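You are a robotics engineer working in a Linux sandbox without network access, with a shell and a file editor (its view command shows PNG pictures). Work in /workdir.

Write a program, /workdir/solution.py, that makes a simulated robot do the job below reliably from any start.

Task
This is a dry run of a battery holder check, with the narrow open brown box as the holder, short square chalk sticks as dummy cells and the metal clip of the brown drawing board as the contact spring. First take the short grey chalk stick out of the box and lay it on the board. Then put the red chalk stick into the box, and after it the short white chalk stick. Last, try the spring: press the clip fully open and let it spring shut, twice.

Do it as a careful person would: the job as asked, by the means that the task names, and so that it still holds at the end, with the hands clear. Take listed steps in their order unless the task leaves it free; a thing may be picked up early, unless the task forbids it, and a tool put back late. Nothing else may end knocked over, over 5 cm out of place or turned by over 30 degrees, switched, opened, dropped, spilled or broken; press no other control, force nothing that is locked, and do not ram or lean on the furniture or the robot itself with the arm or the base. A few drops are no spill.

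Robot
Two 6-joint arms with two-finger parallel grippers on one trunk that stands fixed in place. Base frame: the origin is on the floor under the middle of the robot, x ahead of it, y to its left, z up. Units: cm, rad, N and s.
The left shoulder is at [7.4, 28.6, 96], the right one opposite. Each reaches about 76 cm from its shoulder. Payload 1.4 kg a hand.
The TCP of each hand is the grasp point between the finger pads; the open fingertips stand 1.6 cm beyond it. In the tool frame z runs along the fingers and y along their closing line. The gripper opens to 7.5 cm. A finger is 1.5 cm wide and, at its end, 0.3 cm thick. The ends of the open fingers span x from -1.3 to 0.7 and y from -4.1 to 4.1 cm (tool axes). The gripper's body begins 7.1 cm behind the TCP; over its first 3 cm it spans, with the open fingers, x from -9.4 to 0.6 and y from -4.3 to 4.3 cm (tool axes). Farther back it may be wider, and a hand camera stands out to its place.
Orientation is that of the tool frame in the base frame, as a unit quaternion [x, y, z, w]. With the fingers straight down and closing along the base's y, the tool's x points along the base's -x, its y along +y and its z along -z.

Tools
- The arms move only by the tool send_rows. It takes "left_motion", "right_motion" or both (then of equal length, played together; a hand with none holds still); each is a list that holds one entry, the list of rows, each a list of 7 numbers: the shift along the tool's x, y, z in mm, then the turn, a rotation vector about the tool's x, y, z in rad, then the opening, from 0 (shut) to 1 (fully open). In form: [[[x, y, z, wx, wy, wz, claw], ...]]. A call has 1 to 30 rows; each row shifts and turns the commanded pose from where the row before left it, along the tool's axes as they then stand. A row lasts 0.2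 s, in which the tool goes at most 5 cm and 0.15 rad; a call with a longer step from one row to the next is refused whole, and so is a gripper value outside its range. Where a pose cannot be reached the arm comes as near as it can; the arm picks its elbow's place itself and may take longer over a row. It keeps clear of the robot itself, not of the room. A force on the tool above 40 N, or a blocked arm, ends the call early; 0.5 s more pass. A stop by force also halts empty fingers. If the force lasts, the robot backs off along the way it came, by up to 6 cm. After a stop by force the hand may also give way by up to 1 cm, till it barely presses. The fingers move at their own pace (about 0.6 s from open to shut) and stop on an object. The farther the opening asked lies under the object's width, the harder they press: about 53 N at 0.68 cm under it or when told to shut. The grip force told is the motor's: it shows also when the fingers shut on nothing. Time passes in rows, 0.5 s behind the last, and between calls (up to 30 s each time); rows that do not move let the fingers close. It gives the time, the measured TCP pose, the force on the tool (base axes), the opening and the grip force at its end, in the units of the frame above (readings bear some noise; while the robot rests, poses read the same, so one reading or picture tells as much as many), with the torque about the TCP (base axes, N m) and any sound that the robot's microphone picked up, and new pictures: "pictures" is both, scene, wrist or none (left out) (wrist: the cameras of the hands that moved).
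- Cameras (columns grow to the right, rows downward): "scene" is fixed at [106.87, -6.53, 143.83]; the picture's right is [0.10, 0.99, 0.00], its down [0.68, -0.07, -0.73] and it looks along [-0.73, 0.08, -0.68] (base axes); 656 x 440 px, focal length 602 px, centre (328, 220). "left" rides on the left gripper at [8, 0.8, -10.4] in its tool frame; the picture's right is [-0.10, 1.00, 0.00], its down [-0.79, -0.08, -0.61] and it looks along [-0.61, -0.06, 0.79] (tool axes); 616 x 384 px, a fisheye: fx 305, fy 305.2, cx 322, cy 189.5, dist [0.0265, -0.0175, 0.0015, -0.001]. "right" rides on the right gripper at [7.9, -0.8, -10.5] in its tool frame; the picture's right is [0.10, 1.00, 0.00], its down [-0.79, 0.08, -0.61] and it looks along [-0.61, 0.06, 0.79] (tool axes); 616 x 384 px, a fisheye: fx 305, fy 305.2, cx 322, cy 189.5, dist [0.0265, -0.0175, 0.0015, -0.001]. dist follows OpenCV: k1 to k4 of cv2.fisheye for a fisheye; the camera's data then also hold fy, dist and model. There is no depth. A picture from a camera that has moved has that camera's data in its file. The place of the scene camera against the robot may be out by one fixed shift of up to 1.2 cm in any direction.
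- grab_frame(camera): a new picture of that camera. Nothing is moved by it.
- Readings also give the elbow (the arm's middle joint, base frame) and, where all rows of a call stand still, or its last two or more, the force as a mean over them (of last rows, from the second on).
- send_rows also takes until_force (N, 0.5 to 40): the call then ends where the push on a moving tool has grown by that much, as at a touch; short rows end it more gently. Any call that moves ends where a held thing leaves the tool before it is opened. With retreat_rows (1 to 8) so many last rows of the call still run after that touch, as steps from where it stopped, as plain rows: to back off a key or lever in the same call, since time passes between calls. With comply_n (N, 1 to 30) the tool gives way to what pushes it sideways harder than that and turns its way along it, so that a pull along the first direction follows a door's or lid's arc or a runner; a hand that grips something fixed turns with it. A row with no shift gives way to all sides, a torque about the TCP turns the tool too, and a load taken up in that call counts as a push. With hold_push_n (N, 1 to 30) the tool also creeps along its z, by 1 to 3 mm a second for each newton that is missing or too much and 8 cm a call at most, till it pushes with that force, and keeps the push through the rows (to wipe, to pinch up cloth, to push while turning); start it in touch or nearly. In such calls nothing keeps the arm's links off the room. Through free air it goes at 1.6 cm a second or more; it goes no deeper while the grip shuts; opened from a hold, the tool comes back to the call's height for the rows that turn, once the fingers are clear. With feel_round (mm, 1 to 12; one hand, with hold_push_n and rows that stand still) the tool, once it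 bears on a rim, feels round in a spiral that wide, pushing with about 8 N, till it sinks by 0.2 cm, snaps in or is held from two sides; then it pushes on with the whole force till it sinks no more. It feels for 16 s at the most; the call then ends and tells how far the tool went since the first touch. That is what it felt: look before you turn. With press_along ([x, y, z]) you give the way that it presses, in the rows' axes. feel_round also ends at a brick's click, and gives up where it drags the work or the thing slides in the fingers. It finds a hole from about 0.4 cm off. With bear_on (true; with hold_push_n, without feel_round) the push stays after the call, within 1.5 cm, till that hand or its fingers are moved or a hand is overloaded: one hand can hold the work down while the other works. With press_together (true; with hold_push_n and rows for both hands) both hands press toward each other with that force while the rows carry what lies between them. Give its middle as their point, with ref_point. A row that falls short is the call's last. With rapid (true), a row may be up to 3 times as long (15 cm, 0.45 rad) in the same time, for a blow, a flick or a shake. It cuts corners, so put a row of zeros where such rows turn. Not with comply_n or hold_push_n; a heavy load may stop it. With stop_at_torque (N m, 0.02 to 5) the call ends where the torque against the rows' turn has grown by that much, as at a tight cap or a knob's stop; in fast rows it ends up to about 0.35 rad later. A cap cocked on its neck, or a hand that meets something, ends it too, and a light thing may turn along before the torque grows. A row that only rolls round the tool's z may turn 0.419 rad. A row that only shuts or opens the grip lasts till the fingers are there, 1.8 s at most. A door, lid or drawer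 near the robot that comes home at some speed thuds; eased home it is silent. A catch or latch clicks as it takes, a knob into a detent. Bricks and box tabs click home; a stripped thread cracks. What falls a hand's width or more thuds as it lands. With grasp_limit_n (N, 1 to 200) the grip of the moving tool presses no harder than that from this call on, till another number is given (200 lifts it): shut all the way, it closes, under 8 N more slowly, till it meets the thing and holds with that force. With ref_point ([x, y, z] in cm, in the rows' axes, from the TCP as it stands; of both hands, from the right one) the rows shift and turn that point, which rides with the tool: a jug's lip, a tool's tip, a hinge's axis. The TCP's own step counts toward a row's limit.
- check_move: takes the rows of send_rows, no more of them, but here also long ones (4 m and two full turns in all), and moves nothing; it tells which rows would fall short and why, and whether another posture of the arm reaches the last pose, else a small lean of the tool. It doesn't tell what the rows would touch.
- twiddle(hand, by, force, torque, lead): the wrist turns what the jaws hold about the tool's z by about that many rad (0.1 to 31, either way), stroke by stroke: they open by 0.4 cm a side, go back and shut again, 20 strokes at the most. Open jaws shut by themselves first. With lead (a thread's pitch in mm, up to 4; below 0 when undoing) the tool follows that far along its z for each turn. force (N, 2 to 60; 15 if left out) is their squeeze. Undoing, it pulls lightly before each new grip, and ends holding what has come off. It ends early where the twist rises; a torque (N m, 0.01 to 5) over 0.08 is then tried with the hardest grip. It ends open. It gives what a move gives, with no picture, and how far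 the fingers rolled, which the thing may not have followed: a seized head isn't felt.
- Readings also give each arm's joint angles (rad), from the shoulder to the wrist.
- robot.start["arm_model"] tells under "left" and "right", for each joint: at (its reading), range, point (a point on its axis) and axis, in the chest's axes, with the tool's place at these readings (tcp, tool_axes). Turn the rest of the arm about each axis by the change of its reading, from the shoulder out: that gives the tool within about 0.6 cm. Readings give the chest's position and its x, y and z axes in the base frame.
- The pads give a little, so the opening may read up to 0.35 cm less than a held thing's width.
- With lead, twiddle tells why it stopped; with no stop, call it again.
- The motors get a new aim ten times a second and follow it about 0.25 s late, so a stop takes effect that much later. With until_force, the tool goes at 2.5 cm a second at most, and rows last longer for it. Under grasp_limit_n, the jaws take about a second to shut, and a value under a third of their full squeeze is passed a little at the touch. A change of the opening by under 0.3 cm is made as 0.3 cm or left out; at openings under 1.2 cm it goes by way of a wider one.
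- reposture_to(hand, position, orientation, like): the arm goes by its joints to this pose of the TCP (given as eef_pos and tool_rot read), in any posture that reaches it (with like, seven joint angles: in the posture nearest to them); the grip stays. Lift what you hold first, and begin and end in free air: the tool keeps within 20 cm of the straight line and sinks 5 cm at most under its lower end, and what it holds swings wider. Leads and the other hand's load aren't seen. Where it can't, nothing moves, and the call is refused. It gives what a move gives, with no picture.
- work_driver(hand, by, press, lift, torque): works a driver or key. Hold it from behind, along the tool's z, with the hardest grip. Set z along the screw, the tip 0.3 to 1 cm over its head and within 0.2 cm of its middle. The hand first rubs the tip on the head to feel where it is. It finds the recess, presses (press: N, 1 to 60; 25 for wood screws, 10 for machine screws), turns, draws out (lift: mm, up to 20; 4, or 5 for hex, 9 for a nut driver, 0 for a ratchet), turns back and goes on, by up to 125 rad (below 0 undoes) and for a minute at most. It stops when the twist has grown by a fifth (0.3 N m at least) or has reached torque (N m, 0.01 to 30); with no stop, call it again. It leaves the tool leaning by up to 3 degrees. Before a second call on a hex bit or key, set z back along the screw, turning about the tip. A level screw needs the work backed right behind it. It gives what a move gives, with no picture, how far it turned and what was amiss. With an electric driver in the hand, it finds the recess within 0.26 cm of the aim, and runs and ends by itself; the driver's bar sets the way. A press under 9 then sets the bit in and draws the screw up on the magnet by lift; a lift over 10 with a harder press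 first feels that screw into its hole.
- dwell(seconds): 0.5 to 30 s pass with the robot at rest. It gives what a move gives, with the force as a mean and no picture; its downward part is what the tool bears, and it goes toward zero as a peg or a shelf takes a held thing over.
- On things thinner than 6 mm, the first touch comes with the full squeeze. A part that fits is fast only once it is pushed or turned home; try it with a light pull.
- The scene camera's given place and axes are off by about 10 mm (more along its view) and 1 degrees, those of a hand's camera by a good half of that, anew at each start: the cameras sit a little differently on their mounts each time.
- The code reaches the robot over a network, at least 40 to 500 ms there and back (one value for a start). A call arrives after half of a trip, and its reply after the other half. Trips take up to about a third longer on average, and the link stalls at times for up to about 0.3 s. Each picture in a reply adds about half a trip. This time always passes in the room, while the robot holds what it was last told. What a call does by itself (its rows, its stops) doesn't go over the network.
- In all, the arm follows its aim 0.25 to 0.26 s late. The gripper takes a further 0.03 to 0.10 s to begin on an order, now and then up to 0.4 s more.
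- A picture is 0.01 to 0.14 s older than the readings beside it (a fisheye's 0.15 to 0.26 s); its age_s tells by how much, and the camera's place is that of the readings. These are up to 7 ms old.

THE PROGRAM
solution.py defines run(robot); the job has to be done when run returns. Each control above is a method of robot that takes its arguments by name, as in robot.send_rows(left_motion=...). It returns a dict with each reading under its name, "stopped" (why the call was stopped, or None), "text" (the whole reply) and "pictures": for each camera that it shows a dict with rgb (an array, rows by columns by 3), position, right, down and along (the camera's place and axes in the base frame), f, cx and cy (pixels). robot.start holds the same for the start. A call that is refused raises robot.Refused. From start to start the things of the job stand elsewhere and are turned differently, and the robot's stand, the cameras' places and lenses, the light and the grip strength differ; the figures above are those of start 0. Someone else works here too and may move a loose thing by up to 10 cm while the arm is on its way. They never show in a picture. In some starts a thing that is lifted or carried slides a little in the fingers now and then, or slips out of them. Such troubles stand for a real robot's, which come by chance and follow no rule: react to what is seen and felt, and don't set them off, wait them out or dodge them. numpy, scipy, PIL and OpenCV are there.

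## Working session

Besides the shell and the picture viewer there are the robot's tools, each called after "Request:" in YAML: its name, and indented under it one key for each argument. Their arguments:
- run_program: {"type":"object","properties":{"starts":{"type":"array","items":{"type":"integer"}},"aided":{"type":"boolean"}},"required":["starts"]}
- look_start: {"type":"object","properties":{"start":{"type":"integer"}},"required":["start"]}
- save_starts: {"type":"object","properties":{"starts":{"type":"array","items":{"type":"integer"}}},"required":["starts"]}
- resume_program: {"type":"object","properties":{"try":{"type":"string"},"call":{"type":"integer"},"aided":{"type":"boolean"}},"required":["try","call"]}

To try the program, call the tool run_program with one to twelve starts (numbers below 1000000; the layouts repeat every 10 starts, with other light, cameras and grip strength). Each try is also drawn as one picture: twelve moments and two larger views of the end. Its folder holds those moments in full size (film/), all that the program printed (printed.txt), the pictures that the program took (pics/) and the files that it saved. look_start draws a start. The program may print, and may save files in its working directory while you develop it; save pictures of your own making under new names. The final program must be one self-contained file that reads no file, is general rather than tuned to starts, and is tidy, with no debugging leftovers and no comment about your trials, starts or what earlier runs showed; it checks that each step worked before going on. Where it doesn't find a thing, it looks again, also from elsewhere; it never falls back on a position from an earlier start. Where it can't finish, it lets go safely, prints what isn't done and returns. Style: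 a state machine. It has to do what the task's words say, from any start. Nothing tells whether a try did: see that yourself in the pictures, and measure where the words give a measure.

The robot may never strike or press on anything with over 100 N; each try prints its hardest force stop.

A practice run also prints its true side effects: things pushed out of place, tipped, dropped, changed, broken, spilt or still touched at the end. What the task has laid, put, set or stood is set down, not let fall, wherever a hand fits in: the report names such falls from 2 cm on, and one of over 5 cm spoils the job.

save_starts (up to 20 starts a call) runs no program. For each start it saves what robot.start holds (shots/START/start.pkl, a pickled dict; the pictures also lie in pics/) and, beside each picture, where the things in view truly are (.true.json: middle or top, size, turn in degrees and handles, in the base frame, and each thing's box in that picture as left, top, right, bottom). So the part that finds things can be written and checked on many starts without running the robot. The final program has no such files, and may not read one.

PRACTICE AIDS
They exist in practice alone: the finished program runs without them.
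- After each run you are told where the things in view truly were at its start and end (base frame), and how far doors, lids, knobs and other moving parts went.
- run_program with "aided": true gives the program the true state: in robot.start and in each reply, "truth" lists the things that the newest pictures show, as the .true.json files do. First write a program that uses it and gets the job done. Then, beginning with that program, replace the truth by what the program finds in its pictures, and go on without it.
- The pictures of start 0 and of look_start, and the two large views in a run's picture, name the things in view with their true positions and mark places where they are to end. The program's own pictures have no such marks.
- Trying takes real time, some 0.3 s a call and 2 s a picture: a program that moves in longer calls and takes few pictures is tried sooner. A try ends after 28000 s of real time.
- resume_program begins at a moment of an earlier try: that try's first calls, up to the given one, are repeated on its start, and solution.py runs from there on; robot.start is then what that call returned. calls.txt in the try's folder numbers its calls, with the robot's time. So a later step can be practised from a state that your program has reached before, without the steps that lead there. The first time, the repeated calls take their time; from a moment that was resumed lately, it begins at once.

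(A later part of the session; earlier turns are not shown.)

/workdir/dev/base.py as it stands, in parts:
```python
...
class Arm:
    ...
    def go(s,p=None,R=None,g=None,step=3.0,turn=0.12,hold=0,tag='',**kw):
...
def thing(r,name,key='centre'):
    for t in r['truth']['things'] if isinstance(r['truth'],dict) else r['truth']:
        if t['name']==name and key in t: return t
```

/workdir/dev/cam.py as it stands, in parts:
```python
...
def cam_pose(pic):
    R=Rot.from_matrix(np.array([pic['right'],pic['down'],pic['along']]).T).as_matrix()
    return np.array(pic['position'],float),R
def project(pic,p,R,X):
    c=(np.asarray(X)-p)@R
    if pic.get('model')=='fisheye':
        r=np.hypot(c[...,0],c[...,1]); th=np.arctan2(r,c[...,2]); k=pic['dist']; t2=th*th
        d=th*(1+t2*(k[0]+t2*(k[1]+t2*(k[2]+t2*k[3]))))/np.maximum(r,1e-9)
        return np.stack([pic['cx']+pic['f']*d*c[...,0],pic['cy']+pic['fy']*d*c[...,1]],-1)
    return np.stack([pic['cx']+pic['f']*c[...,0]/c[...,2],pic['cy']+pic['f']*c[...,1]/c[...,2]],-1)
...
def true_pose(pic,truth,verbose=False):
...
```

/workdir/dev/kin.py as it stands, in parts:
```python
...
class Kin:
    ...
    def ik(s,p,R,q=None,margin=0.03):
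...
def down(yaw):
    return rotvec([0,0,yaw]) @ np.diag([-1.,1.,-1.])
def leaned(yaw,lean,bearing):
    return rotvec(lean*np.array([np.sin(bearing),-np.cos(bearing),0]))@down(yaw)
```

```bash
cd /workdir; python3 -c "
import pickle
log=pickle.load(open('runs/002_start0/log.pkl','rb'))
r=log[4]['r']
print(r['truth']); print({k:v for k,v in r['pictures']['right'].items() if k!='rgb'})
r=log[2]['r']
print([(t['name'],t.get('box')) for t in r['truth']])
"; cat shots/0/pics/000_left.true.json
```

```text
[{'name': 'grey pastel stick', 'centre': [63.0, -19.0, 76.5], 'size': [4.7, 0.6, 0.6], 'yaw': 0.0, 'tilt': 0, 'foot_top_z': [76.1, 76.8]}, {'name': 'drawing board', 'top': [49.8, 16.4, 76.4], 'size': [24.4, 31.0], 'yaw': -176.0}, {'name': 'sanguine pastel stick', 'centre': [43.8, -15.2, 76.3], 'size': [6.5, 0.6, 0.6], 'yaw': -47.0, 'tilt': 0, 'foot_top_z': [76.0, 76.6]}, {'name': 'willow box', 'top': [63.0, -19.0, 76.1], 'size': [14.4, 4.4], 'yaw': -90.0}, {'name': 'white pastel stick', 'centre': [52.5, -20.3, 76.3], 'size': [5.6, 0.6, 0.6], 'yaw': 3.0, 'tilt': 0, 'foot_top_z': [76.0, 76.6]}, {'name': 'drawing board clip', 'centre': [50.9, 1.0, 77.4], 'handles': [[51.1, -1.8, 78.8]], 'moves': 'turns', 'axis': [1.0, 0.07, 0.0], 'pivot': [51.0, -0.4, 77.4], 'now': -0.0, 'shut_open': [0.0, 32.0]}, {'name': 'willow charcoal box', 'centre': [63.0, -19.0, 76.9], 'size': [15.0, 5.0, 1.8], 'yaw': -90.0, 'tilt': 0, 'foot_top_z': [76.0, 77.8]}, {'name': 'drawing board', 'centre': [49.9, 15.2, 76.9], 'size': [25.0, 35.0, 1.8], 'yaw': -176.0, 'tilt': 0, 'foot_top_z': [76.0, 77.8]}, {'name': 'medium charcoal pencil', 'centre': [84.2, -18.6, 76.4], 'size': [15.9, 0.7, 0.7], 'yaw': 107.0, 'tilt': 0, 'foot_top_z': [76.0, 76.7]}, {'name': 'pot sketch', 'centre': [85.2, -15.1, 76.0], 'corners':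 [[100.5, -5.3, 76.0], [70.9, -3.9, 76.0], [69.9, -24.9, 76.0], [99.6, -26.2, 76.0]], 'top_z': 76.0, 'own_corners': [[70.9, -3.9, 76.0], [69.9, -24.9, 76.0], [99.6, -26.2, 76.0], [100.5, -5.3, 76.0]], 'lies_open': 1.0}, {'name': 'vinyl eraser', 'centre': [81.0, -48.0, 76.6], 'size': [6.0, 2.2, 1.2], 'yaw': 15.0, 'tilt': 0, 'foot_top_z': [76.0, 77.1]}]
{'position': array([ 41.3 , -20.28,  96.5 ]), 'right': array([-0.0931,  0.9956,  0.0027]), 'down': array([0.7904, 0.0723, 0.6083]), 'along': array([ 0.6055,  0.0588, -0.7937]), 'f': 305.0, 'cx': 322.0, 'cy': 189.5, 'fy': 305.2, 'dist': array([ 0.0265, -0.0175,  0.0015, -0.001 ]), 'model': 'fisheye', 'age_s': 0.214}
[('grey pastel stick', None), ('drawing board', None), ('sanguine pastel stick', None), ('willow box', None), ('white pastel stick', None), ('drawing board clip', None), ('willow charcoal box', None), ('drawing board', None), ('medium charcoal pencil', None), ('paper blending stump', None), ('pot sketch', None), ('medium charcoal pencil', None), ('soft charcoal pencil', None), ('soft charcoal pencil', None)]
{"time_s": 0.0, "things": [{"name": "grey pastel stick", "centre": [63.0, -19.0, 76.5], "size": [4.7, 0.6, 0.6], "yaw": 0.0, "tilt": 0, "foot_top_z": [76.1, 76.8]}, {"name": "drawing board", "top": [49.8, 16.4, 76.4], "size": [24.4, 31.0], "yaw": -176.0}, {"name": "sanguine pastel stick", "centre": [43.8, -15.2, 76.3], "size": [6.5, 0.6, 0.6], "yaw": -47.0, "tilt": 0, "foot_top_z": [76.0, 76.6], "box": [173, 190, 197, 218]}, {"name": "willow box", "top": [63.0, -19.0, 76.1], "size": [14.4, 4.4], "yaw": -90.0}, {"name": "white pastel stick", "centre": [52.5, -20.3, 76.3], "size": [5.6, 0.6, 0.6], "yaw": 3.0, "tilt": 0, "foot_top_z": [76.0, 76.6]}, {"name": "drawing board clip", "centre": [50.9, 1.0, 77.4], "handles":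 [[51.1, -1.8, 78.8]], "moves": "turns", "axis": [1.0, 0.07, 0.0], "pivot": [51.0, -0.4, 77.4], "now": -0.0, "shut_open": [0.0, 32.0], "box": [277, 214, 326, 266]}, {"name": "drawing board", "centre": [49.9, 15.2, 76.9], "size": [25.0, 35.0, 1.8], "yaw": -176.0, "tilt": 0, "foot_top_z": [76.0, 77.8], "box": [262, 134, 539, 287]}, {"name": "willow charcoal box", "centre": [63.0, -19.0, 76.9], "size": [15.0, 5.0, 1.8], "yaw": -90.0, "tilt": 0, "foot_top_z": [76.0, 77.8]}]}
```

```bash
cd /workdir; cat > dev/e2.py <<'EOF'
def lean_for(k,p,yaw,extra=3):
    b=np.arctan2(p[1]-k.pt[0][1],p[0]-k.pt[0][0])
    for lean in range(0,60,2):
        q=k.ik(np.array(p,float),leaned(yaw,np.radians(lean),b))
        if q is not None and q[2]>0.35: break
    return leaned(yaw,np.radians(lean+extra),b)
def run(robot):
    log=[dict(tag='start',r=dict(robot.start))]
    a=Arm(robot,'right',log); b=Arm(robot,'left',log); k=Kin(robot.start,'right')
    b.go([25,40,98],down(0),tag='park')
    a.go([25,-40,98],down(0),tag='park',pictures='scene')
    box=np.array(thing(robot.start,'grey pastel stick')['centre'])
    def at(p,yaw,tag,pic='wrist',R=None):
        p=np.array(p,float); R=lean_for(k,p,yaw) if R is None else R
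        a.go(p,R,pictures=pic,tag=tag,hold=1)
    c=box+[-13,0,0]
    at(c+[-5,0,16],0.3,'a')
    at(c+[0,0,12],0.3,'b')
    R=a.R
    for d in ([0,0,-5],[0,0,4],[4,0,0],[-4,0,0],[0,4,0],[0,-4,0]):
        p=c+[-3,0,10]
        at(p+d,0,'off',R=R); at(p,0,'back',R=R)
    for yaw in (1.0,1.6,0.3,-0.5,-1.2): at(c+[0,0,7],yaw,'yaw')
    at(box+[0,0,12],0,'box'); R=a.R
    for z in (8,5,8): at(box+[0,0,z],0,'box',R=R)
    at(box+[0,0,10],1.57,'box90'); R=a.R
    for z in (7,5,7): at(box+[0,0,z],0,'box90',R=R)
    at(box+[-5,0,9],0.3,'x')
    at(box+[0,0,9],-1.4,'box-90')
    at(box+[-15,15,9],0.6,'board')
    at(box+[-20,25,7],0.8,'board')
    at(box+[-22,0,8],0.3,'near')
    pickle.dump(log,open('log.pkl','wb'))
EOF
cat dev/base.py dev/kin.py dev/e2.py > solution.py
```

```text
(no output)
```

Request:
run_program:
  starts: [0,1,2]
  aided: true

```text
start 0: the program ran to its end; ended at 76 s after 34 calls; force stops 0; side effects: none; picture: runs/003_start0/film.png
truly, at the start (base frame, cm): grey pastel stick middle [63.0, -19.0, 76.5], turned 0.0 degrees; drawing board top [49.8, 16.4, 76.4], turned -176.0 degrees; sanguine pastel stick middle [43.8, -15.2, 76.3], turned -47.0 degrees; willow box top [63.0, -19.0, 76.1], turned -90.0 degrees; white pastel stick middle [52.5, -20.3, 76.3], turned 3.0 degrees; drawing board clip middle [50.9, 1.0, 77.4], turned to -0.0 degrees (shut 0.0, open 32.0); drawing board middle [49.9, 15.2, 76.9], turned -176.0 degrees; willow charcoal box middle [63.0, -19.0, 76.9], turned -90.0 degrees
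truly, at the end (base frame, cm): grey pastel stick middle [63.0, -19.0, 76.5], turned 0.0 degrees; drawing board top [49.8, 16.4, 76.4], turned -176.0 degrees; sanguine pastel stick middle [43.8, -15.2, 76.3], turned -47.0 degrees; willow box top [63.0, -19.0, 76.1], turned -90.0 degrees; white pastel stick middle [52.5, -20.3, 76.3], turned 3.0 degrees; drawing board clip middle [50.9, 1.0, 77.4], turned to -0.0 degrees (shut 0.0, open 32.0); willow charcoal box middle [63.0, -19.0, 76.9], turned -90.0 degrees; drawing board middle [49.9, 15.2, 76.9], turned -176.0 degrees; medium charcoal pencil middle [80.0, -33.6, 76.3], turned -168.0 degrees
truly, parts that move: drawing board clip turns from 0 (shut) to 32 (open) degrees: -0 at the start, -0 to -0 on the way, -0 at the end
.49 0.0 None
back t 26.6 cmd [ 47.  -19.   86.5] err [-0.19 -0.01 -0.53] rot [-0.09  1.04 -0.16] F [10.4, 3.8, 0.0] w 7.49 0.1 None
off t 28.2 cmd [ 47.  -23.   86.5] err [-0.13 -0.03 -0.53] rot [-0.17  0.79 -0.17] F [5.5, 0.9, 0.4] w 7.49 0.1 None
back t 29.8 cmd [ 47.  -19.   86.5] err [0.01 0.   0.51] rot [ 0.39 -0.75  0.42] F [-5.0, -1.0, -0.3] w 7.49 0.1 None
yaw t 32.1 cmd [ 50.  -19.   83.5] err [-0.1  -0.09  0.33] rot [ 0.11 -0.03 -0.58] F [-5.5, -1.7, -0.6] w 7.49 0.0 None
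yaw t 34.5 cmd [ 50.  -19.   83.5] err [-0.05 -0.06 -0.6 ] rot [-0.04  0.65 -0.37] F [5.4, 1.2, -1.1] w 7.49 0.1 None
yaw t 37.8 cmd [ 50.  -19.   83.5] err [-0.01  0.17  0.36] rot [ 0.11 -0.44  0.53] F [-6.3, -1.4, 0.1] w 7.49 0.0 None
yaw t 40.4 cmd [ 50.  -19.   83.5] err [-0.19  0.12 -0.64] rot [-0.17  0.98  0.63] F [1.7, 0.7, -0.2] w 7.49 0.0 None
yaw t 42.8 cmd [ 50.  -19.   83.5] err [-0.18  0.14 -0.55] rot [-0.2   0.86  0.61] F [6.9, 1.6, -0.8] w 7.49 0.1 None
box t 46.3 cmd [ 63.  -19.   88.5] err [-0.12 -0.03  0.47] rot [ 0.11 -0.04 -0.33] F [-8.0, -1.0, -1.0] w 7.49 0.1 None
box t 47.8 cmd [ 63.  -19.   84.5] err [0.3  0.05 1.11] rot [ 0.34 -0.76 -0.3 ] F [1.5, -0.5, 1.8] w 7.49 0.0 None
box t 49.1 cmd [ 63.  -19.   81.5] err [0.23 0.04 0.9 ] rot [ 0.34 -0.65 -0.3 ] F [-0.2, -0.1, 1.9] w 7.49 0.0 None
box t 50.5 cmd [ 63.  -19.   84.5] err [-0.34 -0.05 -1.07] rot [-0.02  1.37 -0.29] F [-2.0, 0.5, -2.5] w 7.49 0.1 None
box90 t 54.7 cmd [ 63.  -19.   86.5] err [-0.06 -0.06 -0.74] rot [ 0.26  0.68 -0.54] F [5.4, 1.8, -1.0] w 7.49 0.1 None
box90 t 56.1 cmd [ 63.  -19.   83.5] err [0.1  0.06 0.06] rot [ 0.4   0.03 -0.46] F [1.4, 0.0, 0.5] w 7.49 0.0 None
box90 t 57.4 cmd [ 63.  -19.   81.5] err [0.23 0.08 0.79] rot [ 0.57 -0.64 -0.45] F [-0.8, 0.7, 1.1] w 7.49 0.1 None
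box90 t 58.8 cmd [ 63.  -19.   83.5] err [-0.34 -0.08 -0.87] rot [ 0.15  0.91 -0.39] F [-2.8, -0.9, -1.8] w 7.49 0.1 None
x t 62.2 cmd [ 58.  -19.   85.5] err [-0.11  0.1  -0.68] rot [-0.36  0.59  0.45] F [-3.7, -0.8, -1.8] w 7.49 0.1 None
box-90 t 66.5 cmd [ 63.  -19.   85.5] err [-0.15  0.13 -0.64] rot [-0.12  0.74  0.49] F [7.0, 1.8, 0.2] w 7.49 0.0 None
board t 71.1 cmd [48.  -4.  85.5] err [-0.07  0.09  0.2 ] rot [ 0.49  0.16 -0.41] F [-10.4, -6.5, -1.9] w 7.49 0.0 None
board t 73.1 cmd [43.   6.  83.5] err [-0.12 -0.05  0.56] rot [ 0.45 -0.27  0.18] F [-5.2, -4.0, 0.1] w 7.49 0.1 None
near t 76.1 cmd [ 41.  -19.   84.5] err [ 0.    0.08 -0.39] rot [-0.18  0.42 -0.17] F [3.0, 1.2, -0.9] w 7.49 0.1 None

start 1: the program ran to its end; ended at 66 s after 34 calls; force stops 0; side effects: none; picture: runs/003_start1/film.png
truly, at the start (base frame, cm): grey pastel stick middle [58.0, -14.0, 76.5], turned 0.0 degrees; drawing board top [44.5, 14.1, 76.4], turned -178.0 degrees; sanguine pastel stick middle [40.9, -14.7, 76.3], turned 22.0 degrees; willow box top [58.0, -14.0, 76.1], turned -90.0 degrees; white pastel stick middle [51.6, -15.3, 76.3], turned 142.0 degrees; drawing board clip middle [45.1, -1.3, 77.4], turned to -0.0 degrees (shut 0.0, open 32.0); drawing board middle [44.5, 12.9, 76.9], turned -178.0 degrees; willow charcoal box middle [58.0, -14.0, 76.9], turned -90.0 degrees
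truly, at the end (base frame, cm): grey pastel stick middle [58.0, -14.0, 76.5], turned 0.0 degrees; drawing board top [44.5, 14.1, 76.4], turned -178.0 degrees; sanguine pastel stick middle [40.9, -14.7, 76.3], turned 22.0 degrees; willow box top [58.0, -14.0, 76.1], turned -90.0 degrees; white pastel stick middle [51.6, -15.3, 76.3], turned 142.0 degrees; drawing board clip middle [45.1, -1.3, 77.4], turned to -0.0 degrees (shut 0.0, open 32.0); willow charcoal box middle [58.0, -14.0, 76.9], turned -90.0 degrees; drawing board middle [44.5, 12.9, 76.9], turned -178.0 degrees; soft charcoal pencil middle [71.7, -27.5, 76.3], turned -170.0 degrees; medium charcoal pencil middle [75.0, -28.6, 76.3], turned -168.0 degrees; medium charcoal pencil middle [79.2, -13.6, 76.4], turned 107.0 degrees; paper blending stump middle [78.6, -22.9, 76.6], turned 17.0 degrees
truly, parts that move: drawing board clip turns from 0 (shut) to 32 (open) degrees: -0 at the start, -0 to -0 on the way, -0 at the end
, -4.6, -0.1] w 7.5 0.1 None
back t 22.3 cmd [ 42.  -14.   86.5] err [-0.18 -0.11 -0.43] rot [-0.13  0.73 -0.16] F [5.4, 3.0, 0.8] w 7.5 0.1 None
off t 23.6 cmd [ 42.  -18.   86.5] err [-0.12 -0.11 -0.35] rot [-0.34  0.58 -0.28] F [5.1, 1.5, -1.1] w 7.5 0.0 None
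back t 24.9 cmd [ 42.  -14.   86.5] err [-0.01 -0.21  0.26] rot [ 0.26 -0.38  0.08] F [-4.7, -2.6, -1.1] w 7.5 0.0 None
yaw t 27.0 cmd [ 45.  -14.   83.5] err [-0.11 -0.13  0.28] rot [ 0.11  0.06 -0.68] F [0.1, -1.7, -0.5] w 7.5 0.0 None
yaw t 29.1 cmd [ 45.  -14.   83.5] err [ 0.02 -0.19 -0.43] rot [-0.12  0.69 -0.7 ] F [4.3, 2.2, -0.5] w 7.5 0.1 None
yaw t 32.2 cmd [ 45.  -14.   83.5] err [0.03 0.02 0.3 ] rot [ 0.03 -0.41  0.41] F [0.4, -0.2, 0.2] w 7.5 0.1 None
yaw t 34.5 cmd [ 45.  -14.   83.5] err [-0.1  -0.08 -0.43] rot [-0.52  0.6   0.4 ] F [8.1, 3.0, -0.7] w 7.5 0.0 None
yaw t 36.6 cmd [ 45.  -14.   83.5] err [-0.09 -0.03 -0.41] rot [-0.38  0.44  0.45] F [4.1, 1.6, -0.9] w 7.5 0.0 None
box t 39.9 cmd [ 58.  -14.   88.5] err [-0.01 -0.05  0.24] rot [-0.02 -0.51 -0.27] F [2.2, 0.2, 0.7] w 7.5 0.0 None
box t 41.2 cmd [ 58.  -14.   84.5] err [ 0.21 -0.01  0.95] rot [ 0.19 -1.32 -0.16] F [-0.2, 0.8, 2.1] w 7.5 0.2 None
box t 42.3 cmd [ 58.  -14.   81.5] err [ 0.12 -0.02  0.64] rot [ 0.07 -0.74 -0.15] F [0.1, -0.1, 1.3] w 7.5 0.1 None
box t 43.4 cmd [ 58.  -14.   84.5] err [-0.57 -0.2  -1.42] rot [-0.51  1.48 -0.13] F [0.3, 0.4, -2.9] w 7.5 0.1 None
box90 t 47.1 cmd [ 58.  -14.   86.5] err [-0.1  -0.14 -0.66] rot [ 0.18  0.86 -0.31] F [13.0, 4.4, 0.3] w 7.5 0.0 None
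box90 t 48.2 cmd [ 58.  -14.   83.5] err [ 0.05 -0.05  0.65] rot [ 0.6  -0.36 -0.46] F [-1.6, -0.9, 0.9] w 7.5 0.0 None
box90 t 49.3 cmd [ 58.  -14.   81.5] err [ 0.21 -0.01  0.93] rot [ 0.75 -0.53 -0.29] F [1.1, 0.1, 0.5] w 7.5 0.1 None
box90 t 50.5 cmd [ 58.  -14.   83.5] err [-0.1  -0.15 -0.43] rot [ 0.1   0.78 -0.32] F [-2.0, -0.7, -1.1] w 7.5 0.0 None
x t 53.6 cmd [ 53.  -14.   85.5] err [-0.21 -0.07 -0.72] rot [-0.47  0.65  0.43] F [12.3, 4.2, -0.7] w 7.5 0.1 None
box-90 t 57.5 cmd [ 58.  -14.   85.5] err [-0.49 -0.04 -1.04] rot [-0.33  1.22  0.39] F [-5.9, -0.8, -2.7] w 7.5 0.1 None
board t 61.9 cmd [43.   1.  85.5] err [ 0.03 -0.04  0.42] rot [ 0.5  -0.28 -0.11] F [-4.9, -4.7, -0.4] w 7.5 0.0 None
board t 63.6 cmd [38.  11.  83.5] err [-0.25 -0.13  0.41] rot [0.28 0.09 0.41] F [-4.6, -5.4, -0.4] w 7.5 0.0 None
near t 66.3 cmd [ 36.  -14.   84.5] err [-0.01 -0.17 -0.28] rot [-0.21  0.05  0.07] F [4.3, 2.9, -0.2] w 7.5 0.0 None

start 2: the program ran to its end; ended at 66 s after 34 calls; force stops 0; side effects: none; picture: runs/003_start2/film.png
truly, at the start (base frame, cm): grey pastel stick middle [58.0, -9.0, 76.5], turned 0.0 degrees; drawing board top [48.0, 21.2, 76.4], turned -180.0 degrees; sanguine pastel stick middle [47.9, -2.2, 76.3], turned 161.0 degrees; willow box top [58.0, -9.0, 76.1], turned -90.0 degrees; white pastel stick middle [50.6, -7.9, 76.3], turned -41.0 degrees; drawing board clip middle [48.0, 5.8, 77.4], turned to -0.0 degrees (shut 0.0, open 32.0); drawing board middle [48.0, 20.0, 76.9], turned -180.0 degrees; willow charcoal box middle [58.0, -9.0, 76.9], turned -90.0 degrees; sandpaper block middle [67.0, -47.0, 76.4], turned -70.0 degrees; sponge middle [65.5, -71.0, 77.6]
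truly, at the end (base frame, cm): grey pastel stick middle [58.0, -9.0, 76.5], turned 0.0 degrees; drawing board top [48.0, 21.2, 76.4], turned -180.0 degrees; sanguine pastel stick middle [47.9, -2.2, 76.3], turned 161.0 degrees; willow box top [58.0, -9.0, 76.1], turned -90.0 degrees; white pastel stick middle [50.6, -7.9, 76.3], turned -41.0 degrees; drawing board clip middle [48.0, 5.8, 77.4], turned to -0.0 degrees (shut 0.0, open 32.0); willow charcoal box middle [58.0, -9.0, 76.9], turned -90.0 degrees; drawing board middle [48.0, 20.0, 76.9], turned -180.0 degrees; soft charcoal pencil middle [71.7, -22.5, 76.3], turned -170.0 degrees; medium charcoal pencil middle [75.0, -23.5, 76.3], turned -168.0 degrees; paper blending stump middle [78.6, -17.9, 76.6], turned 17.0 degrees; pot sketch middle [80.2, -5.1, 76.0], its own corners [[65.9, 6.1, 76.0], [64.9, -14.9, 76.0], [94.6, -16.2, 76.0], [95.5, 4.8, 76.0]], 100% lying open
truly, parts that move: drawing board clip turns from 0 (shut) to 32 (open) degrees: -0 at the start, -0 to -0 on the way, -0 at the end
r [ 0.03 -0.06  0.44] rot [ 0.55 -0.42 -0.14] F [-5.8, -3.3, -0.8] w 7.5 0.0 None
back t 22.1 cmd [42.  -9.  86.5] err [-0.13  0.13 -0.43] rot [-0.29  0.61 -0.39] F [5.1, 3.5, -0.9] w 7.5 0.1 None
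off t 23.4 cmd [ 42.  -13.   86.5] err [-0.11  0.06 -0.34] rot [-0.54  0.69 -0.28] F [4.2, 2.2, 0.3] w 7.5 0.1 None
back t 24.7 cmd [42.  -9.  86.5] err [ 0.06 -0.17  0.31] rot [ 0.21 -0.47 -0.17] F [-4.2, -3.9, -0.8] w 7.5 0.1 None
yaw t 26.8 cmd [45.  -9.  83.5] err [ 0.05 -0.26  0.36] rot [ 0.28 -0.21 -0.42] F [-9.9, -5.2, 0.1] w 7.5 0.1 None
yaw t 28.8 cmd [45.  -9.  83.5] err [-0.13 -0.3  -0.57] rot [-0.33  0.8  -0.7 ] F [4.5, 2.8, -0.6] w 7.5 0.1 None
yaw t 31.9 cmd [45.  -9.  83.5] err [-0.01  0.1   0.33] rot [ 0.08 -0.5   0.53] F [-9.8, -4.7, 0.8] w 7.5 0.1 None
yaw t 34.2 cmd [45.  -9.  83.5] err [-0.21 -0.06 -0.6 ] rot [-0.38  0.71  0.27] F [6.6, 3.4, -0.6] w 7.5 0.1 None
yaw t 36.3 cmd [45.  -9.  83.5] err [-0.16  0.02 -0.57] rot [-0.53  0.91  0.61] F [4.3, 2.7, -0.3] w 7.5 0.1 None
box t 39.5 cmd [58.  -9.  88.5] err [-0.04  0.08  0.35] rot [ 0.03 -0.5  -0.15] F [-4.2, -1.1, -0.2] w 7.5 0.2 None
box t 40.8 cmd [58.  -9.  84.5] err [-0.06  0.08 -0.25] rot [-0.21  0.1  -0.15] F [4.6, 2.2, 1.0] w 7.5 0.0 None
box t 41.9 cmd [58.  -9.  81.5] err [0.23 0.17 0.69] rot [ 0.14 -0.84 -0.16] F [5.0, 2.7, 1.3] w 7.5 0.1 None
box t 43.0 cmd [58.  -9.  84.5] err [-0.13  0.04 -0.65] rot [-0.21  0.33 -0.13] F [-4.3, -1.2, -1.2] w 7.5 0.1 None
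box90 t 46.7 cmd [58.  -9.  86.5] err [-0.13 -0.34 -0.83] rot [-0.18  1.11 -0.16] F [1.0, -0.4, -1.5] w 7.5 0.1 None
box90 t 47.8 cmd [58.  -9.  83.5] err [-0.15 -0.3  -0.68] rot [-0.18  1.11 -0.16] F [6.6, 3.2, -0.4] w 7.5 0.1 None
box90 t 48.9 cmd [58.  -9.  81.5] err [ 0.16 -0.08  0.11] rot [ 0.39  0.05 -0.14] F [3.8, 1.1, 0.4] w 7.5 0.1 None
box90 t 50.0 cmd [58.  -9.  83.5] err [ 0.   -0.12 -0.49] rot [ 0.13  0.61 -0.06] F [-2.4, -1.2, -0.5] w 7.5 0.0 None
x t 53.1 cmd [53.  -9.  85.5] err [-0.28 -0.06 -0.74] rot [-0.67  0.95  0.37] F [8.2, 3.3, 0.3] w 7.5 0.0 None
box-90 t 57.1 cmd [58.  -9.  85.5] err [-0.22 -0.01 -0.88] rot [-0.37  0.86  0.41] F [9.5, 3.6, 0.1] w 7.5 0.1 None
board t 61.4 cmd [43.   6.  85.5] err [ 0.14 -0.1   0.3 ] rot [ 0.43 -0.04 -0.65] F [-4.3, -5.1, -0.4] w 7.5 0.1 None
board t 63.2 cmd [38.  16.  83.5] err [-0.02 -0.29  0.74] rot [ 0.34 -0.12 -0.39] F [-1.4, -2.4, 1.8] w 7.5 0.0 None
near t 65.9 cmd [36.  -9.  84.5] err [ 0.15  0.   -0.52] rot [-0.12  0.26  0.19] F [3.0, 2.0, -1.3] w 7.5 0.1 None
```

```bash
cd /workdir; cat > dev/gt.py <<'EOF'
"""Ground-truth wrist camera poses: align to an orthophoto made from the (truth-calibrated) scene camera."""
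import sys; sys.path.insert(0,'dev')
from cam import *
import pickle, json, cv2
X0,X1,Y0,Y1,S=25,95,-55,45,0.1
xs=np.arange(X0,X1,S); ys=np.arange(Y0,Y1,S)
GX,GY=np.meshgrid(xs,ys,indexing='ij')
def inrect(t,m=0):
    a=np.radians(t['yaw']); dx=GX-t['centre'][0]; dy=GY-t['centre'][1]
    return (np.abs(dx*np.cos(a)+dy*np.sin(a))<t['size'][0]/2+m)&(np.abs(-dx*np.sin(a)+dy*np.cos(a))<t['size'][1]/2+m)
def heights(truth):
    Z=np.full(GX.shape,76.0); ok=np.ones(GX.shape,bool)
    for t in truth:
        if t['name']=='drawing board' and 'centre' in t: Z[inrect(t)]=76.4
        elif t['name']=='drawing board clip': ok&=np.hypot(GX-t['pivot'][0],GY-t['pivot'][1])>7
        elif t['name']=='willow charcoal box': ok&=~inrect(t,3); ok&=GX>t['centre'][0]-23.5
        elif 'size' in t and 'centre' in t: ok&=~inrect(t,1.3)
    return Z,ok
def ortho(pic,p,R,Z):
    P=np.stack([GX,GY,Z],-1); uv=project(pic,p,R,P).astype(np.float32)
    im=cv2.remap(pic['rgb'],uv[...,0]-0.5*OFF,uv[...,1]-0.5*OFF,cv2.INTER_CUBIC)
    dark=cv2.dilate((pic['rgb'].max(2)<65).astype(np.uint8),np.ones((9,9)))
    ok=cv2.remap(1-dark,uv[...,0],uv[...,1],cv2.INTER_NEAREST)>0
    d=P-p; ok&=(d@R[:,2]>0)
    return im,ok
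OFF=1
def feat(im,ok):
    g=np.log(im.astype(np.float32)[...,1]+10); w=ok.astype(np.float32)
    b=lambda s: cv2.GaussianBlur(g*w,(0,0),s)/(cv2.GaussianBlur(w,(0,0),s)+1e-6)
    return np.clip(b(1.3)-b(7),-0.1,0.1)*w
def align(pic,ref,refok,Z,p,R,passes=(35,12,6)):
    for rad in passes:
        im,ok=ortho(pic,p,R,Z); d=np.hypot(np.hypot(GX-p[0],GY-p[1]),Z-p[2])
        ok&=d*d/(p[2]-76)<75
        f=feat(im,ok); h=22; W=[];U=[];Hs=[]
        for i in range(h+rad,len(xs)-h-rad,16):
            for j in range(h+rad,len(ys)-h-rad,16):
                if not(ok[i-h:i+h,j-h:j+h].all() and refok[i-h:i+h,j-h:j+h].mean()>0.9): continue
                c=cv2.matchTemplate(ref[i-h-rad:i+h+rad,j-h-rad:j+h+rad],f[i-h:i+h,j-h:j+h],cv2.TM_CCOEFF_NORMED)
                a,b=np.unravel_index(c.argmax(),c.shape)
                if c[a,b]<0.55 or min(a,b)<1 or max(a,b)>2*rad-1: continue
                g=np.array([c[a+1,b]-c[a-1,b],c[a,b+1]-c[a,b-1]])/2
                x=(c[a+1,b+1]+c[a-1,b-1]-c[a+1,b-1]-c[a-1,b+1])/4
                H=-np.array([[c[a+1,b]+c[a-1,b]-2*c[a,b],x],[x,c[a,b+1]+c[a,b-1]-2*c[a,b]]])
                if np.linalg.eigvalsh(H)[0]<1e-4: continue
                s=np.clip(np.linalg.solve(H,g),-1,1)
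                U.append([xs[i],ys[j],Z[i,j]]); W.append([xs[i]+(a-rad+s[0])*S,ys[j]+(b-rad+s[1])*S,Z[i,j]]); Hs.append(np.linalg.cholesky(H/(1.02-c[a,b])))
        if len(U)<12: return p,R,0,9
        U=np.array(U);W=np.array(W);Hs=np.array(Hs); D=U-p
        def res(x):
            d=D@Rot.from_rotvec(x[3:]).as_matrix().T; o=p+x[:3]
            Q=o+d*((W[:,2]-o[2])/d[:,2])[:,None]
            return np.einsum('ni,nij->nj',(Q-W)[:,:2]/S,Hs).ravel()
        x=np.zeros(6)
        for fs in (3,1,0.3): x=least_squares(res,x,loss='cauchy',f_scale=fs).x
        e=np.median(np.abs(res(x)))
        p=p+x[:3]; R=Rot.from_rotvec(x[3:]).as_matrix()@R
    return p,R,len(U),e
def reference(start_no,scene,truth):
    tr=json.load(open(f'shots/{start_no}/pics/000_scene.true.json'))['things']
    p,R,x,e=true_pose(scene,tr)
    Z,ok=heights(truth); im,o=ortho(scene,p,R,Z)
    return feat(im,ok&o),ok&o,Z,im,x
if __name__=='__main__':
    run=sys.argv[1]; n=int(run.split('start')[1])
    log=pickle.load(open(run+'/log.pkl','rb'))
    ref,ok,Z,im,x=reference(n,log[2]['r']['pictures']['scene'],log[0]['r']['truth'])
    print('scene err',np.round(x[:3],2),np.round(np.degrees(x[3:]),2))
    cv2.imwrite('tmp/ref.png',np.hstack([im[...,::-1],cv2.cvtColor((ref*1200+128).astype(np.uint8),cv2.COLOR_GRAY2BGR)])[:,:,:])
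    out=[]; dp=np.zeros(3); dR=np.eye(3)
    for l in log[3:]:
        pic=l['r']['pictures']['right']; p0,R0=cam_pose(pic)
        p,R,n,e=align(pic,ref,ok,Z,p0+dp,dR@R0)
        if e<0.3 : dp=p-p0; dR=R@R0.T
        print(f"{l['tag']:7s}",np.round(p-p0,2),np.round(np.degrees(Rot.from_matrix(R@R0.T).as_rotvec()),2),n,round(e,2),l['r']['right_joint angles'])
        out.append((p,R,n,e))
    pickle.dump(out,open(run+'/gt.pkl','wb'))
EOF
time python3 dev/gt.py runs/003_start0
```

```text
scene err [-0.56 -1.25  0.15] [ 1.36  0.53 -0.47]
a       [-0.32 -0.77 -0.09] [0.02 0.32 2.33] 181 0.22 [0.276, 0.658, 0.0, 1.148, 1.274, 1.566, -0.028]
b       [-0.33 -0.6  -0.07] [0.12 0.29 2.54] 136 0.15 [0.253, 0.922, 0.0, 0.846, 1.312, 1.567, -0.045]
off     [-0.2  -0.66 -0.16] [-0.23  0.56  2.29] 105 0.18 [0.265, 0.853, 0.0, 1.286, 0.962, 1.567, -0.04]
back    [-0.24 -0.67 -0.15] [-0.06  0.43  2.32] 141 0.18 [0.264, 0.803, 0.0, 1.183, 1.121, 1.567, -0.04]
off     [-0.28 -0.76 -0.18] [0.08 0.35 2.34] 156 0.2 [0.264, 0.787, 0.0, 1.052, 1.269, 1.567, -0.04]
back    [-0.25 -0.73 -0.12] [-0.01  0.41  2.34] 143 0.19 [0.264, 0.787, 0.0, 1.164, 1.129, 1.567, -0.04]
off     [-0.33 -0.57 -0.14] [0.12 0.29 2.54] 122 0.17 [0.248, 0.99, 0.0, 0.792, 1.299, 1.567, -0.051]
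back    [-0.18 -0.73 -0.14] [0.02 0.24 2.3 ] 140 0.18 [0.262, 0.801, 0.0, 1.175, 1.124, 1.567, -0.042]
off     [-0.31 -0.58 -0.48] [-0.41 -0.13  2.05] 144 0.24 [0.288, 0.641, 0.0, 1.445, 1.014, 1.567, -0.017]
back    [-0.34 -0.57 -0.18] [0.   0.36 2.58] 146 0.18 [0.271, 0.775, 0.0, 1.19, 1.117, 1.567, -0.03]
off     [-0.34 -0.72 -0.11] [-0.05  0.41  2.38] 164 0.17 [0.347, 0.833, 0.0, 1.087, 1.162, 1.567, 0.04]
back    [-0.27 -0.5  -0.17] [-0.15  0.6   2.46] 140 0.19 [0.265, 0.801, 0.0, 1.18, 1.127, 1.569, -0.03]
off     [-0.17 -0.47 -0.13] [-0.2   0.5   2.42] 119 0.18 [0.18, 0.761, 0.0, 1.25, 1.094, 1.569, -0.117]
back    [-0.25 -0.7  -0.1 ] [-0.03  0.34  2.41] 141 0.17 [0.265, 0.764, 0.0, 1.194, 1.115, 1.569, -0.042]
yaw     [ 0.28 -0.53  0.06] [-1.2   0.6   1.76] 44 0.14 [0.305, 0.888, 0.0, 1.108, 1.093, 1.573, -0.684]
yaw     [ 0.82 -0.44 -0.27] [-0.71  0.97  2.11] 35 0.13 [0.337, 0.819, 0.0, 1.276, 1.007, 1.573, -1.257]
yaw     [-0.25 -0.6  -0.15] [-0.03  0.39  2.6 ] 111 0.14 [0.255, 0.941, 0.0, 1.007, 1.133, 1.571, -0.054]
yaw     [-0.59 -0.06 -0.4 ] [0.27 0.05 2.37] 119 0.2 [0.187, 0.918, 0.0, 1.093, 1.096, 1.567, 0.675]
yaw     [-0.49  0.15 -0.15] [ 1.01 -0.06  2.48] 72 0.13 [0.152, 0.805, 0.0, 1.302, 1.0, 1.566, 1.339]
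box     [ 0.07 -0.53 -0.27] [-0.36  1.31  2.16] 29 0.1 [0.175, 0.99, 0.0, 0.771, 0.84, 1.562, 0.183]
box     [-0.2  -0.53 -0.56] [-0.54  0.15  2.18] 22 0.06 [0.175, 0.997, 0.0, 0.895, 0.693, 1.562, 0.183]
box     [-0.2  -0.53 -0.42] [-0.48  0.54  2.35] 21 0.07 [0.175, 1.026, 0.0, 0.967, 0.597, 1.562, 0.183]
box     [-0.26 -0.55 -0.61] [-0.53  0.22  2.24] 27 0.07 [0.175, 1.025, 0.0, 0.916, 0.682, 1.562, 0.183]
box90   [ 0.74 -0.61 -0.28] [-0.78  0.6   1.52] 37 0.13 [0.271, 1.089, 0.0, 0.707, 0.991, 1.595, -1.293]
box90   [ 0.63 -0.57 -0.14] [-1.02  0.31  1.43] 28 0.1 [0.271, 1.087, 0.0, 0.799, 0.887, 1.595, -1.293]
box90   [ 0.7  -0.46 -0.04] [-1.23  0.33  1.63] 24 0.12 [0.271, 1.087, 0.0, 0.853, 0.822, 1.595, -1.295]
box90   [ 0.7  -0.55 -0.22] [-0.93  0.47  1.55] 21 0.11 [0.271, 1.087, 0.0, 0.834, 0.869, 1.595, -1.295]
x       [-0.17 -0.57 -0.26] [-0.33  0.61  2.58] 42 0.1 [0.22, 1.084, 0.0, 0.698, 1.077, 1.578, -0.089]
box-90  [-0.33  0.31  0.33] [1.62 0.02 2.29] 64 0.11 [0.11, 1.082, 0.0, 0.759, 0.983, 1.541, 1.506]
board   [-0.02 -0.67  0.26] [-1.1   1.72  2.11] 71 0.16 [0.557, 1.033, 0.0, 0.754, 1.196, 1.564, -0.033]
board   [-0.68 -0.55  0.35] [-1.81  0.85  1.7 ] 69 0.15 [0.775, 1.052, 0.0, 0.784, 1.068, 1.569, -0.028]
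near    [-0.25 -0.51 -0.51] [-0.48 -0.19  2.17] 125 0.18 [0.305, 0.59, 0.0, 1.613, 0.894, 1.571, 0.009]
real	0m13.215s
user	0m12.827s
sys	0m1.114s
```

View /workdir/tmp/ref.png

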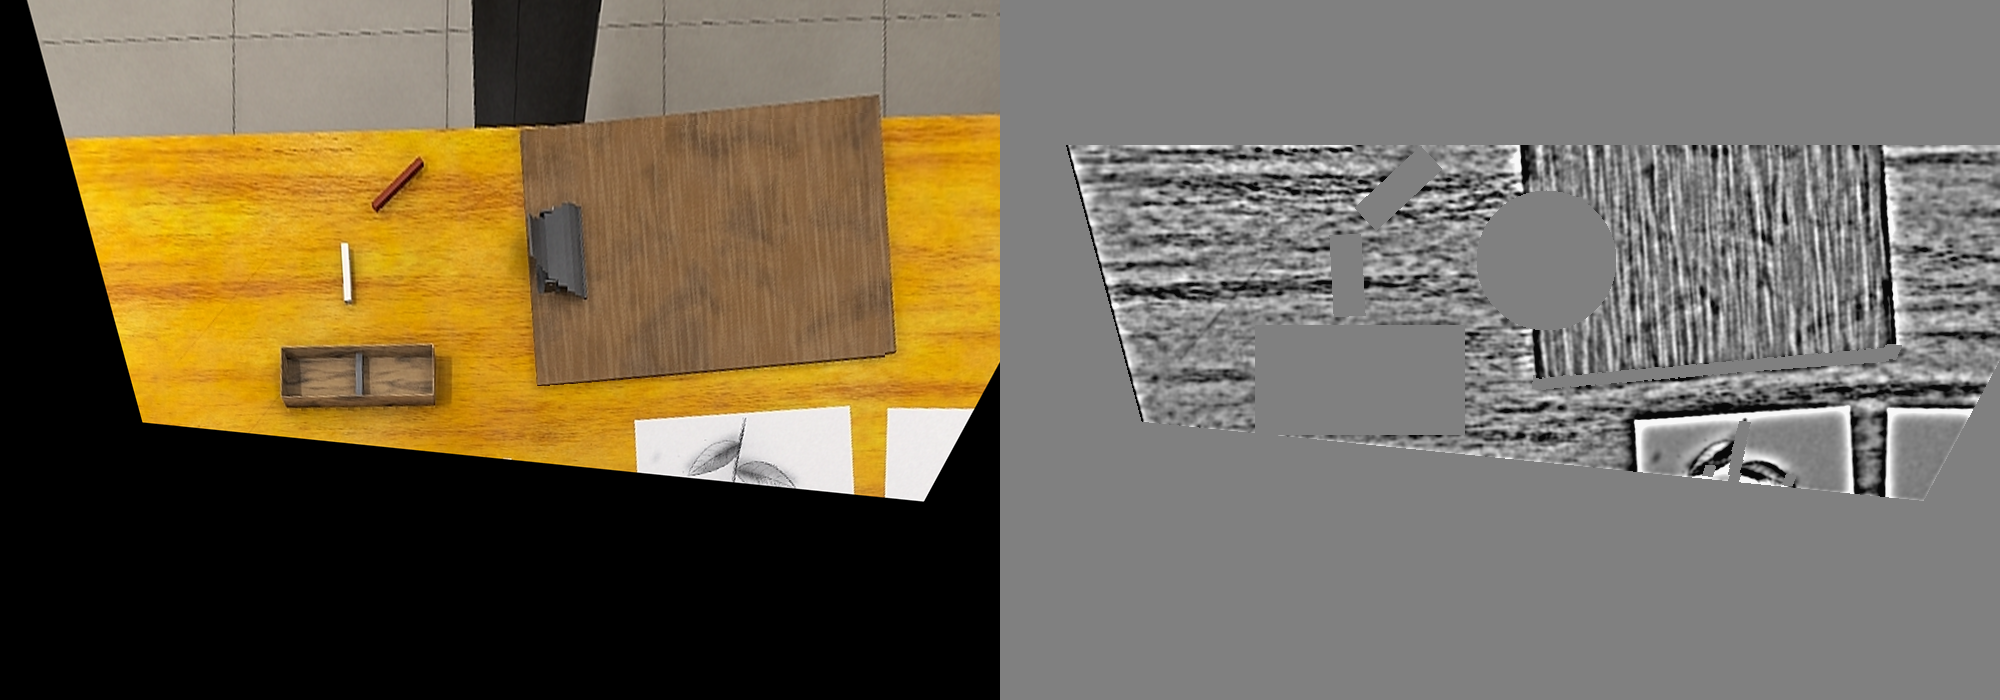

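```bash
cd /workdir; python3 dev/gt.py runs/003_start1 | cut -c1-70; python3 dev/gt.py runs/003_start2 | cut -c1-70; cat > dev/t3.py <<'EOF'
import sys; sys.path.insert(0,'dev')
from cam import *; from kin import *
import pickle
for run in sys.argv[1:]:
    log=pickle.load(open(run+'/log.pkl','rb')); gt=pickle.load(open(run+'/gt.pkl','rb'))
    k=Kin(log[0]['r'],'right'); D=[]
    for l,g in zip(log[3:],gt):
        if g[3]>0.35 or g[2]<30: continue
        r=l['r']; q=np.array(r['right_joint angles'])[k.idx]; p0,R0=cam_pose(r['pictures']['right'])
        _,_,A,P=k.fk(q,True); D.append((A,P,p0,R0,g[0],g[1]))
    def res(x,mode):
        out=[]
        for A,P,p0,R0,p,R in D:
            dq=x[:6]*(mode>0)
            w=A.T@dq+R0@x[9:12]+x[15:18]*(mode>1); d=np.cross(A,p0-P).T@dq+R0@x[6:9]+x[12:15]+np.cross(x[15:18]*(mode>1),p0-[50,-15,76])
            out.append(np.r_[p-p0-d,15*(Rot.from_matrix(R@R0.T).as_rotvec()-w)])
        return np.r_[np.concatenate(out),x*0.1*np.array([15]*6+[1]*3+[45]*3+[1]*3+[30]*3)]
    for mode in (0,1,2):
        s=least_squares(res,np.zeros(18),args=(mode,),loss='soft_l1',f_scale=0.2); e=s.fun[:-18].reshape(-1,6)
        print(run,mode,'rms',np.round(e.std(0),2),'dq',np.round(np.degrees(s.x[:6]),1),'mount',np.round(s.x[6:9],2),np.round(np.degrees(s.x[9:12]),1),'world',np.round(s.x[12:15],2),np.round(np.degrees(s.x[15:]),1))
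EOF
python3 dev/t3.py runs/003_start?
```

```text
scene err [ 1.63 -1.18  0.24] [2.54 1.45 0.83]
a       [-1.04 -0.04 -1.43] [ 2.1  -6.11  2.58] 174 0.21 [0.422, 0.536
b       [-1.01  0.12 -1.35] [ 1.73 -5.86  2.77] 151 0.23 [0.384, 0.752
off     [-0.66  0.12 -1.15] [ 1.64 -5.67  2.69] 86 0.13 [0.4, 0.73, 0.
back    [-0.75  0.06 -1.31] [ 1.82 -5.9   2.59] 130 0.17 [0.4, 0.667, 
off     [-0.9   0.01 -1.4 ] [ 1.89 -5.99  2.55] 165 0.2 [0.4, 0.637, 0
back    [-0.74  0.05 -1.2 ] [ 1.91 -6.    2.56] 139 0.19 [0.4, 0.635, 
off     [-0.88  0.19 -1.24] [ 1.67 -5.86  2.75] 137 0.25 [0.374, 0.796
back    [-0.74  0.08 -1.27] [ 1.81 -5.78  2.61] 131 0.2 [0.403, 0.665,
off     [-0.92  0.09 -1.33] [ 2.09 -6.03  2.71] 125 0.17 [0.443, 0.527
back    [-0.86  0.21 -1.27] [ 1.89 -5.8   2.78] 133 0.17 [0.41, 0.635,
off     [-0.9   0.1  -1.21] [ 2.3  -5.7   2.56] 130 0.22 [0.485, 0.707
back    [-0.81  0.28 -1.21] [ 1.83 -5.71  2.72] 137 0.18 [0.405, 0.663
off     [-0.76  0.09 -1.31] [ 1.45 -6.04  2.83] 144 0.16 [0.318, 0.609
back    [-0.8   0.06 -1.28] [ 1.87 -5.9   2.64] 137 0.19 [0.401, 0.641
yaw     [-0.13  0.81 -0.76] [ 1.14 -5.07  1.69] 51 0.17 [0.442, 0.764,
yaw     [-0.87  1.21  0.06] [ 0.86 -5.72  1.29] 38 0.18 [0.48, 0.714, 
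yaw     [-0.76  0.23 -1.17] [ 1.63 -5.78  2.85] 105 0.19 [0.382, 0.792
yaw     [-0.88 -0.12 -0.83] [ 1.68 -4.7   2.43] 113 0.18 [0.312, 0.756
yaw     [-1.56 -0.33 -0.5 ] [ 1.94 -6.46  2.67] 63 0.16 [0.284, 0.653,
box     [-0.44 -0.08 -0.62] [ 0.96 -5.98  2.2 ] 97 0.17 [0.274, 0.949,
box     [-0.3   0.04 -0.57] [ 0.74 -5.55  2.22] 91 0.2 [0.274, 0.948, 
box     [-0.25  0.21 -0.49] [ 0.51 -5.44  2.07] 64 0.18 [0.274, 0.981,
box     [-0.42  0.14 -0.69] [ 0.48 -5.36  2.12] 78 0.2 [0.274, 0.984, 
box90   [-0.48  0.97  0.62] [-0.14 -5.02  1.43] 59 0.21 [0.377, 1.025,
box90   [-0.78  1.01  0.65] [-0.18 -5.58  1.29] 48 0.19 [0.377, 1.009,
box90   [-0.74  1.05  0.71] [-0.13 -5.7   1.26] 43 0.2 [0.377, 1.026, 
box90   [-0.87  1.03  0.56] [-0.16 -5.6   1.31] 51 0.21 [0.377, 1.033,
x       [-0.73  0.05 -1.3 ] [ 1.12 -5.46  2.73] 84 0.21 [0.328, 1.068,
box-90  [-2.12  0.24  0.01] [ 1.37 -4.48  2.47] 71 0.18 [0.215, 1.065,
board   [-1.08  0.75 -0.06] [ 1.22 -3.81  1.73] 81 0.15 [0.686, 1.0, 0
board   [-1.41  1.21 -0.43] [ 2.38 -3.83  1.65] 100 0.22 [0.899, 1.084
near    [-0.93  0.22 -1.3 ] [ 2.01 -5.92  2.82] 100 0.17 [0.464, 0.485
scene err [ 3.98 -1.37 -0.49] [ 0.45  1.12 -0.66]
a       [-1.18 -1.86  2.01] [0.14 2.13 1.45] 232 0.29 [0.525, 0.63, 0.
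b       [-0.92 -1.15  1.75] [-0.68  2.48  1.47] 230 0.36 [0.478, 0.85,
off     [-0.63 -1.19  1.77] [-1.21  2.75  1.17] 137 0.35 [0.503, 0.813
back    [-0.82 -1.52  1.96] [-0.17  2.54  1.4 ] 177 0.31 [0.503, 0.759
off     [-0.99 -1.72  1.98] [0.11 2.36 1.4 ] 216 0.31 [0.501, 0.735, 0
back    [-0.91 -1.6   2.03] [-0.25  2.59  1.47] 190 0.27 [0.503, 0.738
off     [-0.87 -1.17  1.79] [-0.64  2.59  1.57] 201 0.31 [0.469, 0.908
back    [-0.81 -1.42  1.85] [-0.61  2.55  1.28] 194 0.33 [0.503, 0.759
off     [-1.01 -1.69  2.27] [-0.19  2.65  1.58] 162 0.25 [0.55, 0.618,
back    [-0.98 -1.43  2.02] [-0.19  2.47  1.66] 184 0.26 [0.51, 0.73, 
off     [-0.91 -1.67  2.11] [-0.42  2.55  1.45] 174 0.23 [0.578, 0.826
back    [-0.93 -1.43  2.07] [-0.21  2.72  1.71] 180 0.28 [0.51, 0.759,
off     [-1.01 -1.36  1.83] [0.04 2.29 1.63] 197 0.38 [0.428, 0.686, 0
back    [-0.9  -1.44  1.82] [-0.59  2.26  1.26] 203 0.31 [0.503, 0.731
yaw     [ 0.03 -1.67  2.35] [-1.39  3.74  0.69] 92 0.25 [0.532, 0.862,
yaw     [ 0.68 -1.91  1.87] [-1.46  3.99  0.31] 80 0.19 [0.576, 0.81, 
yaw     [-0.8  -1.33  1.92] [-0.32  2.54  1.82] 167 0.22 [0.48, 0.883,
yaw     [-0.33 -0.2   1.72] [-1.    3.61  0.12] 117 0.35 [0.415, 0.827
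yaw     [ 0.1  -0.08  2.22] [0.75 4.65 1.5 ] 65 0.2 [0.396, 0.721, 0.0
box     [-1.   -0.66  0.77] [-1.3   3.35  0.73] 123 0.27 [0.356, 1.004
box     [-0.78 -1.    0.9 ] [-0.91  3.69  1.17] 66 0.25 [0.354, 1.021,
box     [-0.7  -0.97  1.13] [-0.91  3.66  1.24] 47 0.2 [0.356, 1.031, 
box     [-0.75 -0.78  0.9 ] [-1.18  3.61  0.85] 63 0.26 [0.354, 1.025,
box90   [ 0.46 -1.73  1.29] [-1.93  4.18  1.17] 96 0.25 [0.456, 1.052,
box90   [ 0.52 -1.71  1.18] [-2.13  4.27  1.22] 79 0.23 [0.456, 1.063,
box90   [ 0.5  -1.81  1.18] [-1.98  4.08  1.29] 68 0.22 [0.457, 1.066,
box90   [ 0.51 -1.77  1.22] [-1.99  4.13  1.25] 77 0.23 [0.457, 1.061,
x       [-0.89 -1.28  1.3 ] [-0.74  3.11  1.43] 101 0.27 [0.414, 1.082
box-90  [ 0.62 -0.25  1.73] [1.25 5.62 0.27] 110 0.22 [0.302, 1.054, 0
board   [-1.08 -1.44  2.32] [-4.48  3.23 -0.28] 42 0.12 [0.752, 1.0, 0
board   [-0.92 -2.06  1.16] [-4.39  2.44  0.01] 53 0.14 [0.948, 1.059,
near    [-1.07 -1.47  2.17] [-0.47  2.56  1.78] 129 0.25 [0.576, 0.585
runs/003_start0 0 rms [0.18 0.1  0.23 0.14 0.12 0.06] dq [0. 0. 0. 0. 0. 0.] mount [-0.4  -0.66 -0.01] [ 0.5  1.6 -1.6] world [ 0.06 -0.05  0.27] [0. 0. 0.]
runs/003_start0 1 rms [0.14 0.1  0.2  0.12 0.12 0.06] dq [ 0.5 -0.8 -0.7  1.3 -0.1 -1.5] mount [ 0.   -0.77  0.23] [ 0.7  0.2 -0.1] world [ 0.21 -0.46 -0.35] [0. 0. 0.]
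runs/003_start0 2 rms [0.15 0.1  0.18 0.12 0.14 0.06] dq [ 0.3 -0.5 -0.7  1.3  0.5 -1.6] mount [ 0.02 -0.74  0.19] [ 0.7  0.2 -0.1] world [ 0.2   0.04 -0.12] [ 0.8 -0.1  0.2]
runs/003_start1 0 rms [0.24 0.15 0.62 0.74 0.52 0.25] dq [0. 0. 0. 0. 0. 0.] mount [-0.55 -0.73  1.79] [-5.4  1.2 -2.2] world [-1.62  0.41  0.79] [0. 0. 0.]
runs/003_start1 1 rms [0.15 0.1  0.21 0.12 0.19 0.11] dq [ 0.9 -0.7 -1.3 -4.5  1.4 -1.5] mount [-0.18 -0.15  0.69] [0.8 0.7 0.5] world [-2.62 -0.45 -0.34] [0. 0. 0.]
runs/003_start1 2 rms [0.15 0.1  0.18 0.11 0.19 0.1 ] dq [ 1.3  0.5 -1.5 -4.2  2.3 -1.8] mount [-0.15 -0.21  0.77] [0.8 0.7 0.4] world [-2.24 -0.2   0.56] [ 1.4 -0.9 -0.6]
runs/003_start2 0 rms [0.25 0.26 0.36 0.27 0.44 0.18] dq [0. 0. 0. 0. 0. 0.] mount [-0.03 -0.94 -0.82] [ 2.5  1.2 -0.6] world [ 0.3  -0.84  1.8 ] [0. 0. 0.]
runs/003_start2 1 rms [0.22 0.22 0.3  0.26 0.23 0.15] dq [ 1.1  0.9 -2.9  5.1 -0.1  0.1] mount [ 0.14 -1.47  0.03] [-0.1  0.6  0.4] world [ 0.93 -1.59  1.78] [0. 0. 0.]
runs/003_start2 2 rms [0.22 0.23 0.29 0.26 0.22 0.14] dq [-0.1  1.  -2.9  5.4  0.8  0. ] mount [ 0.16 -1.51  0.03] [-0.   0.7  0.3] world [ 0.59 -0.23  1.76] [1.  0.1 1.2]
```

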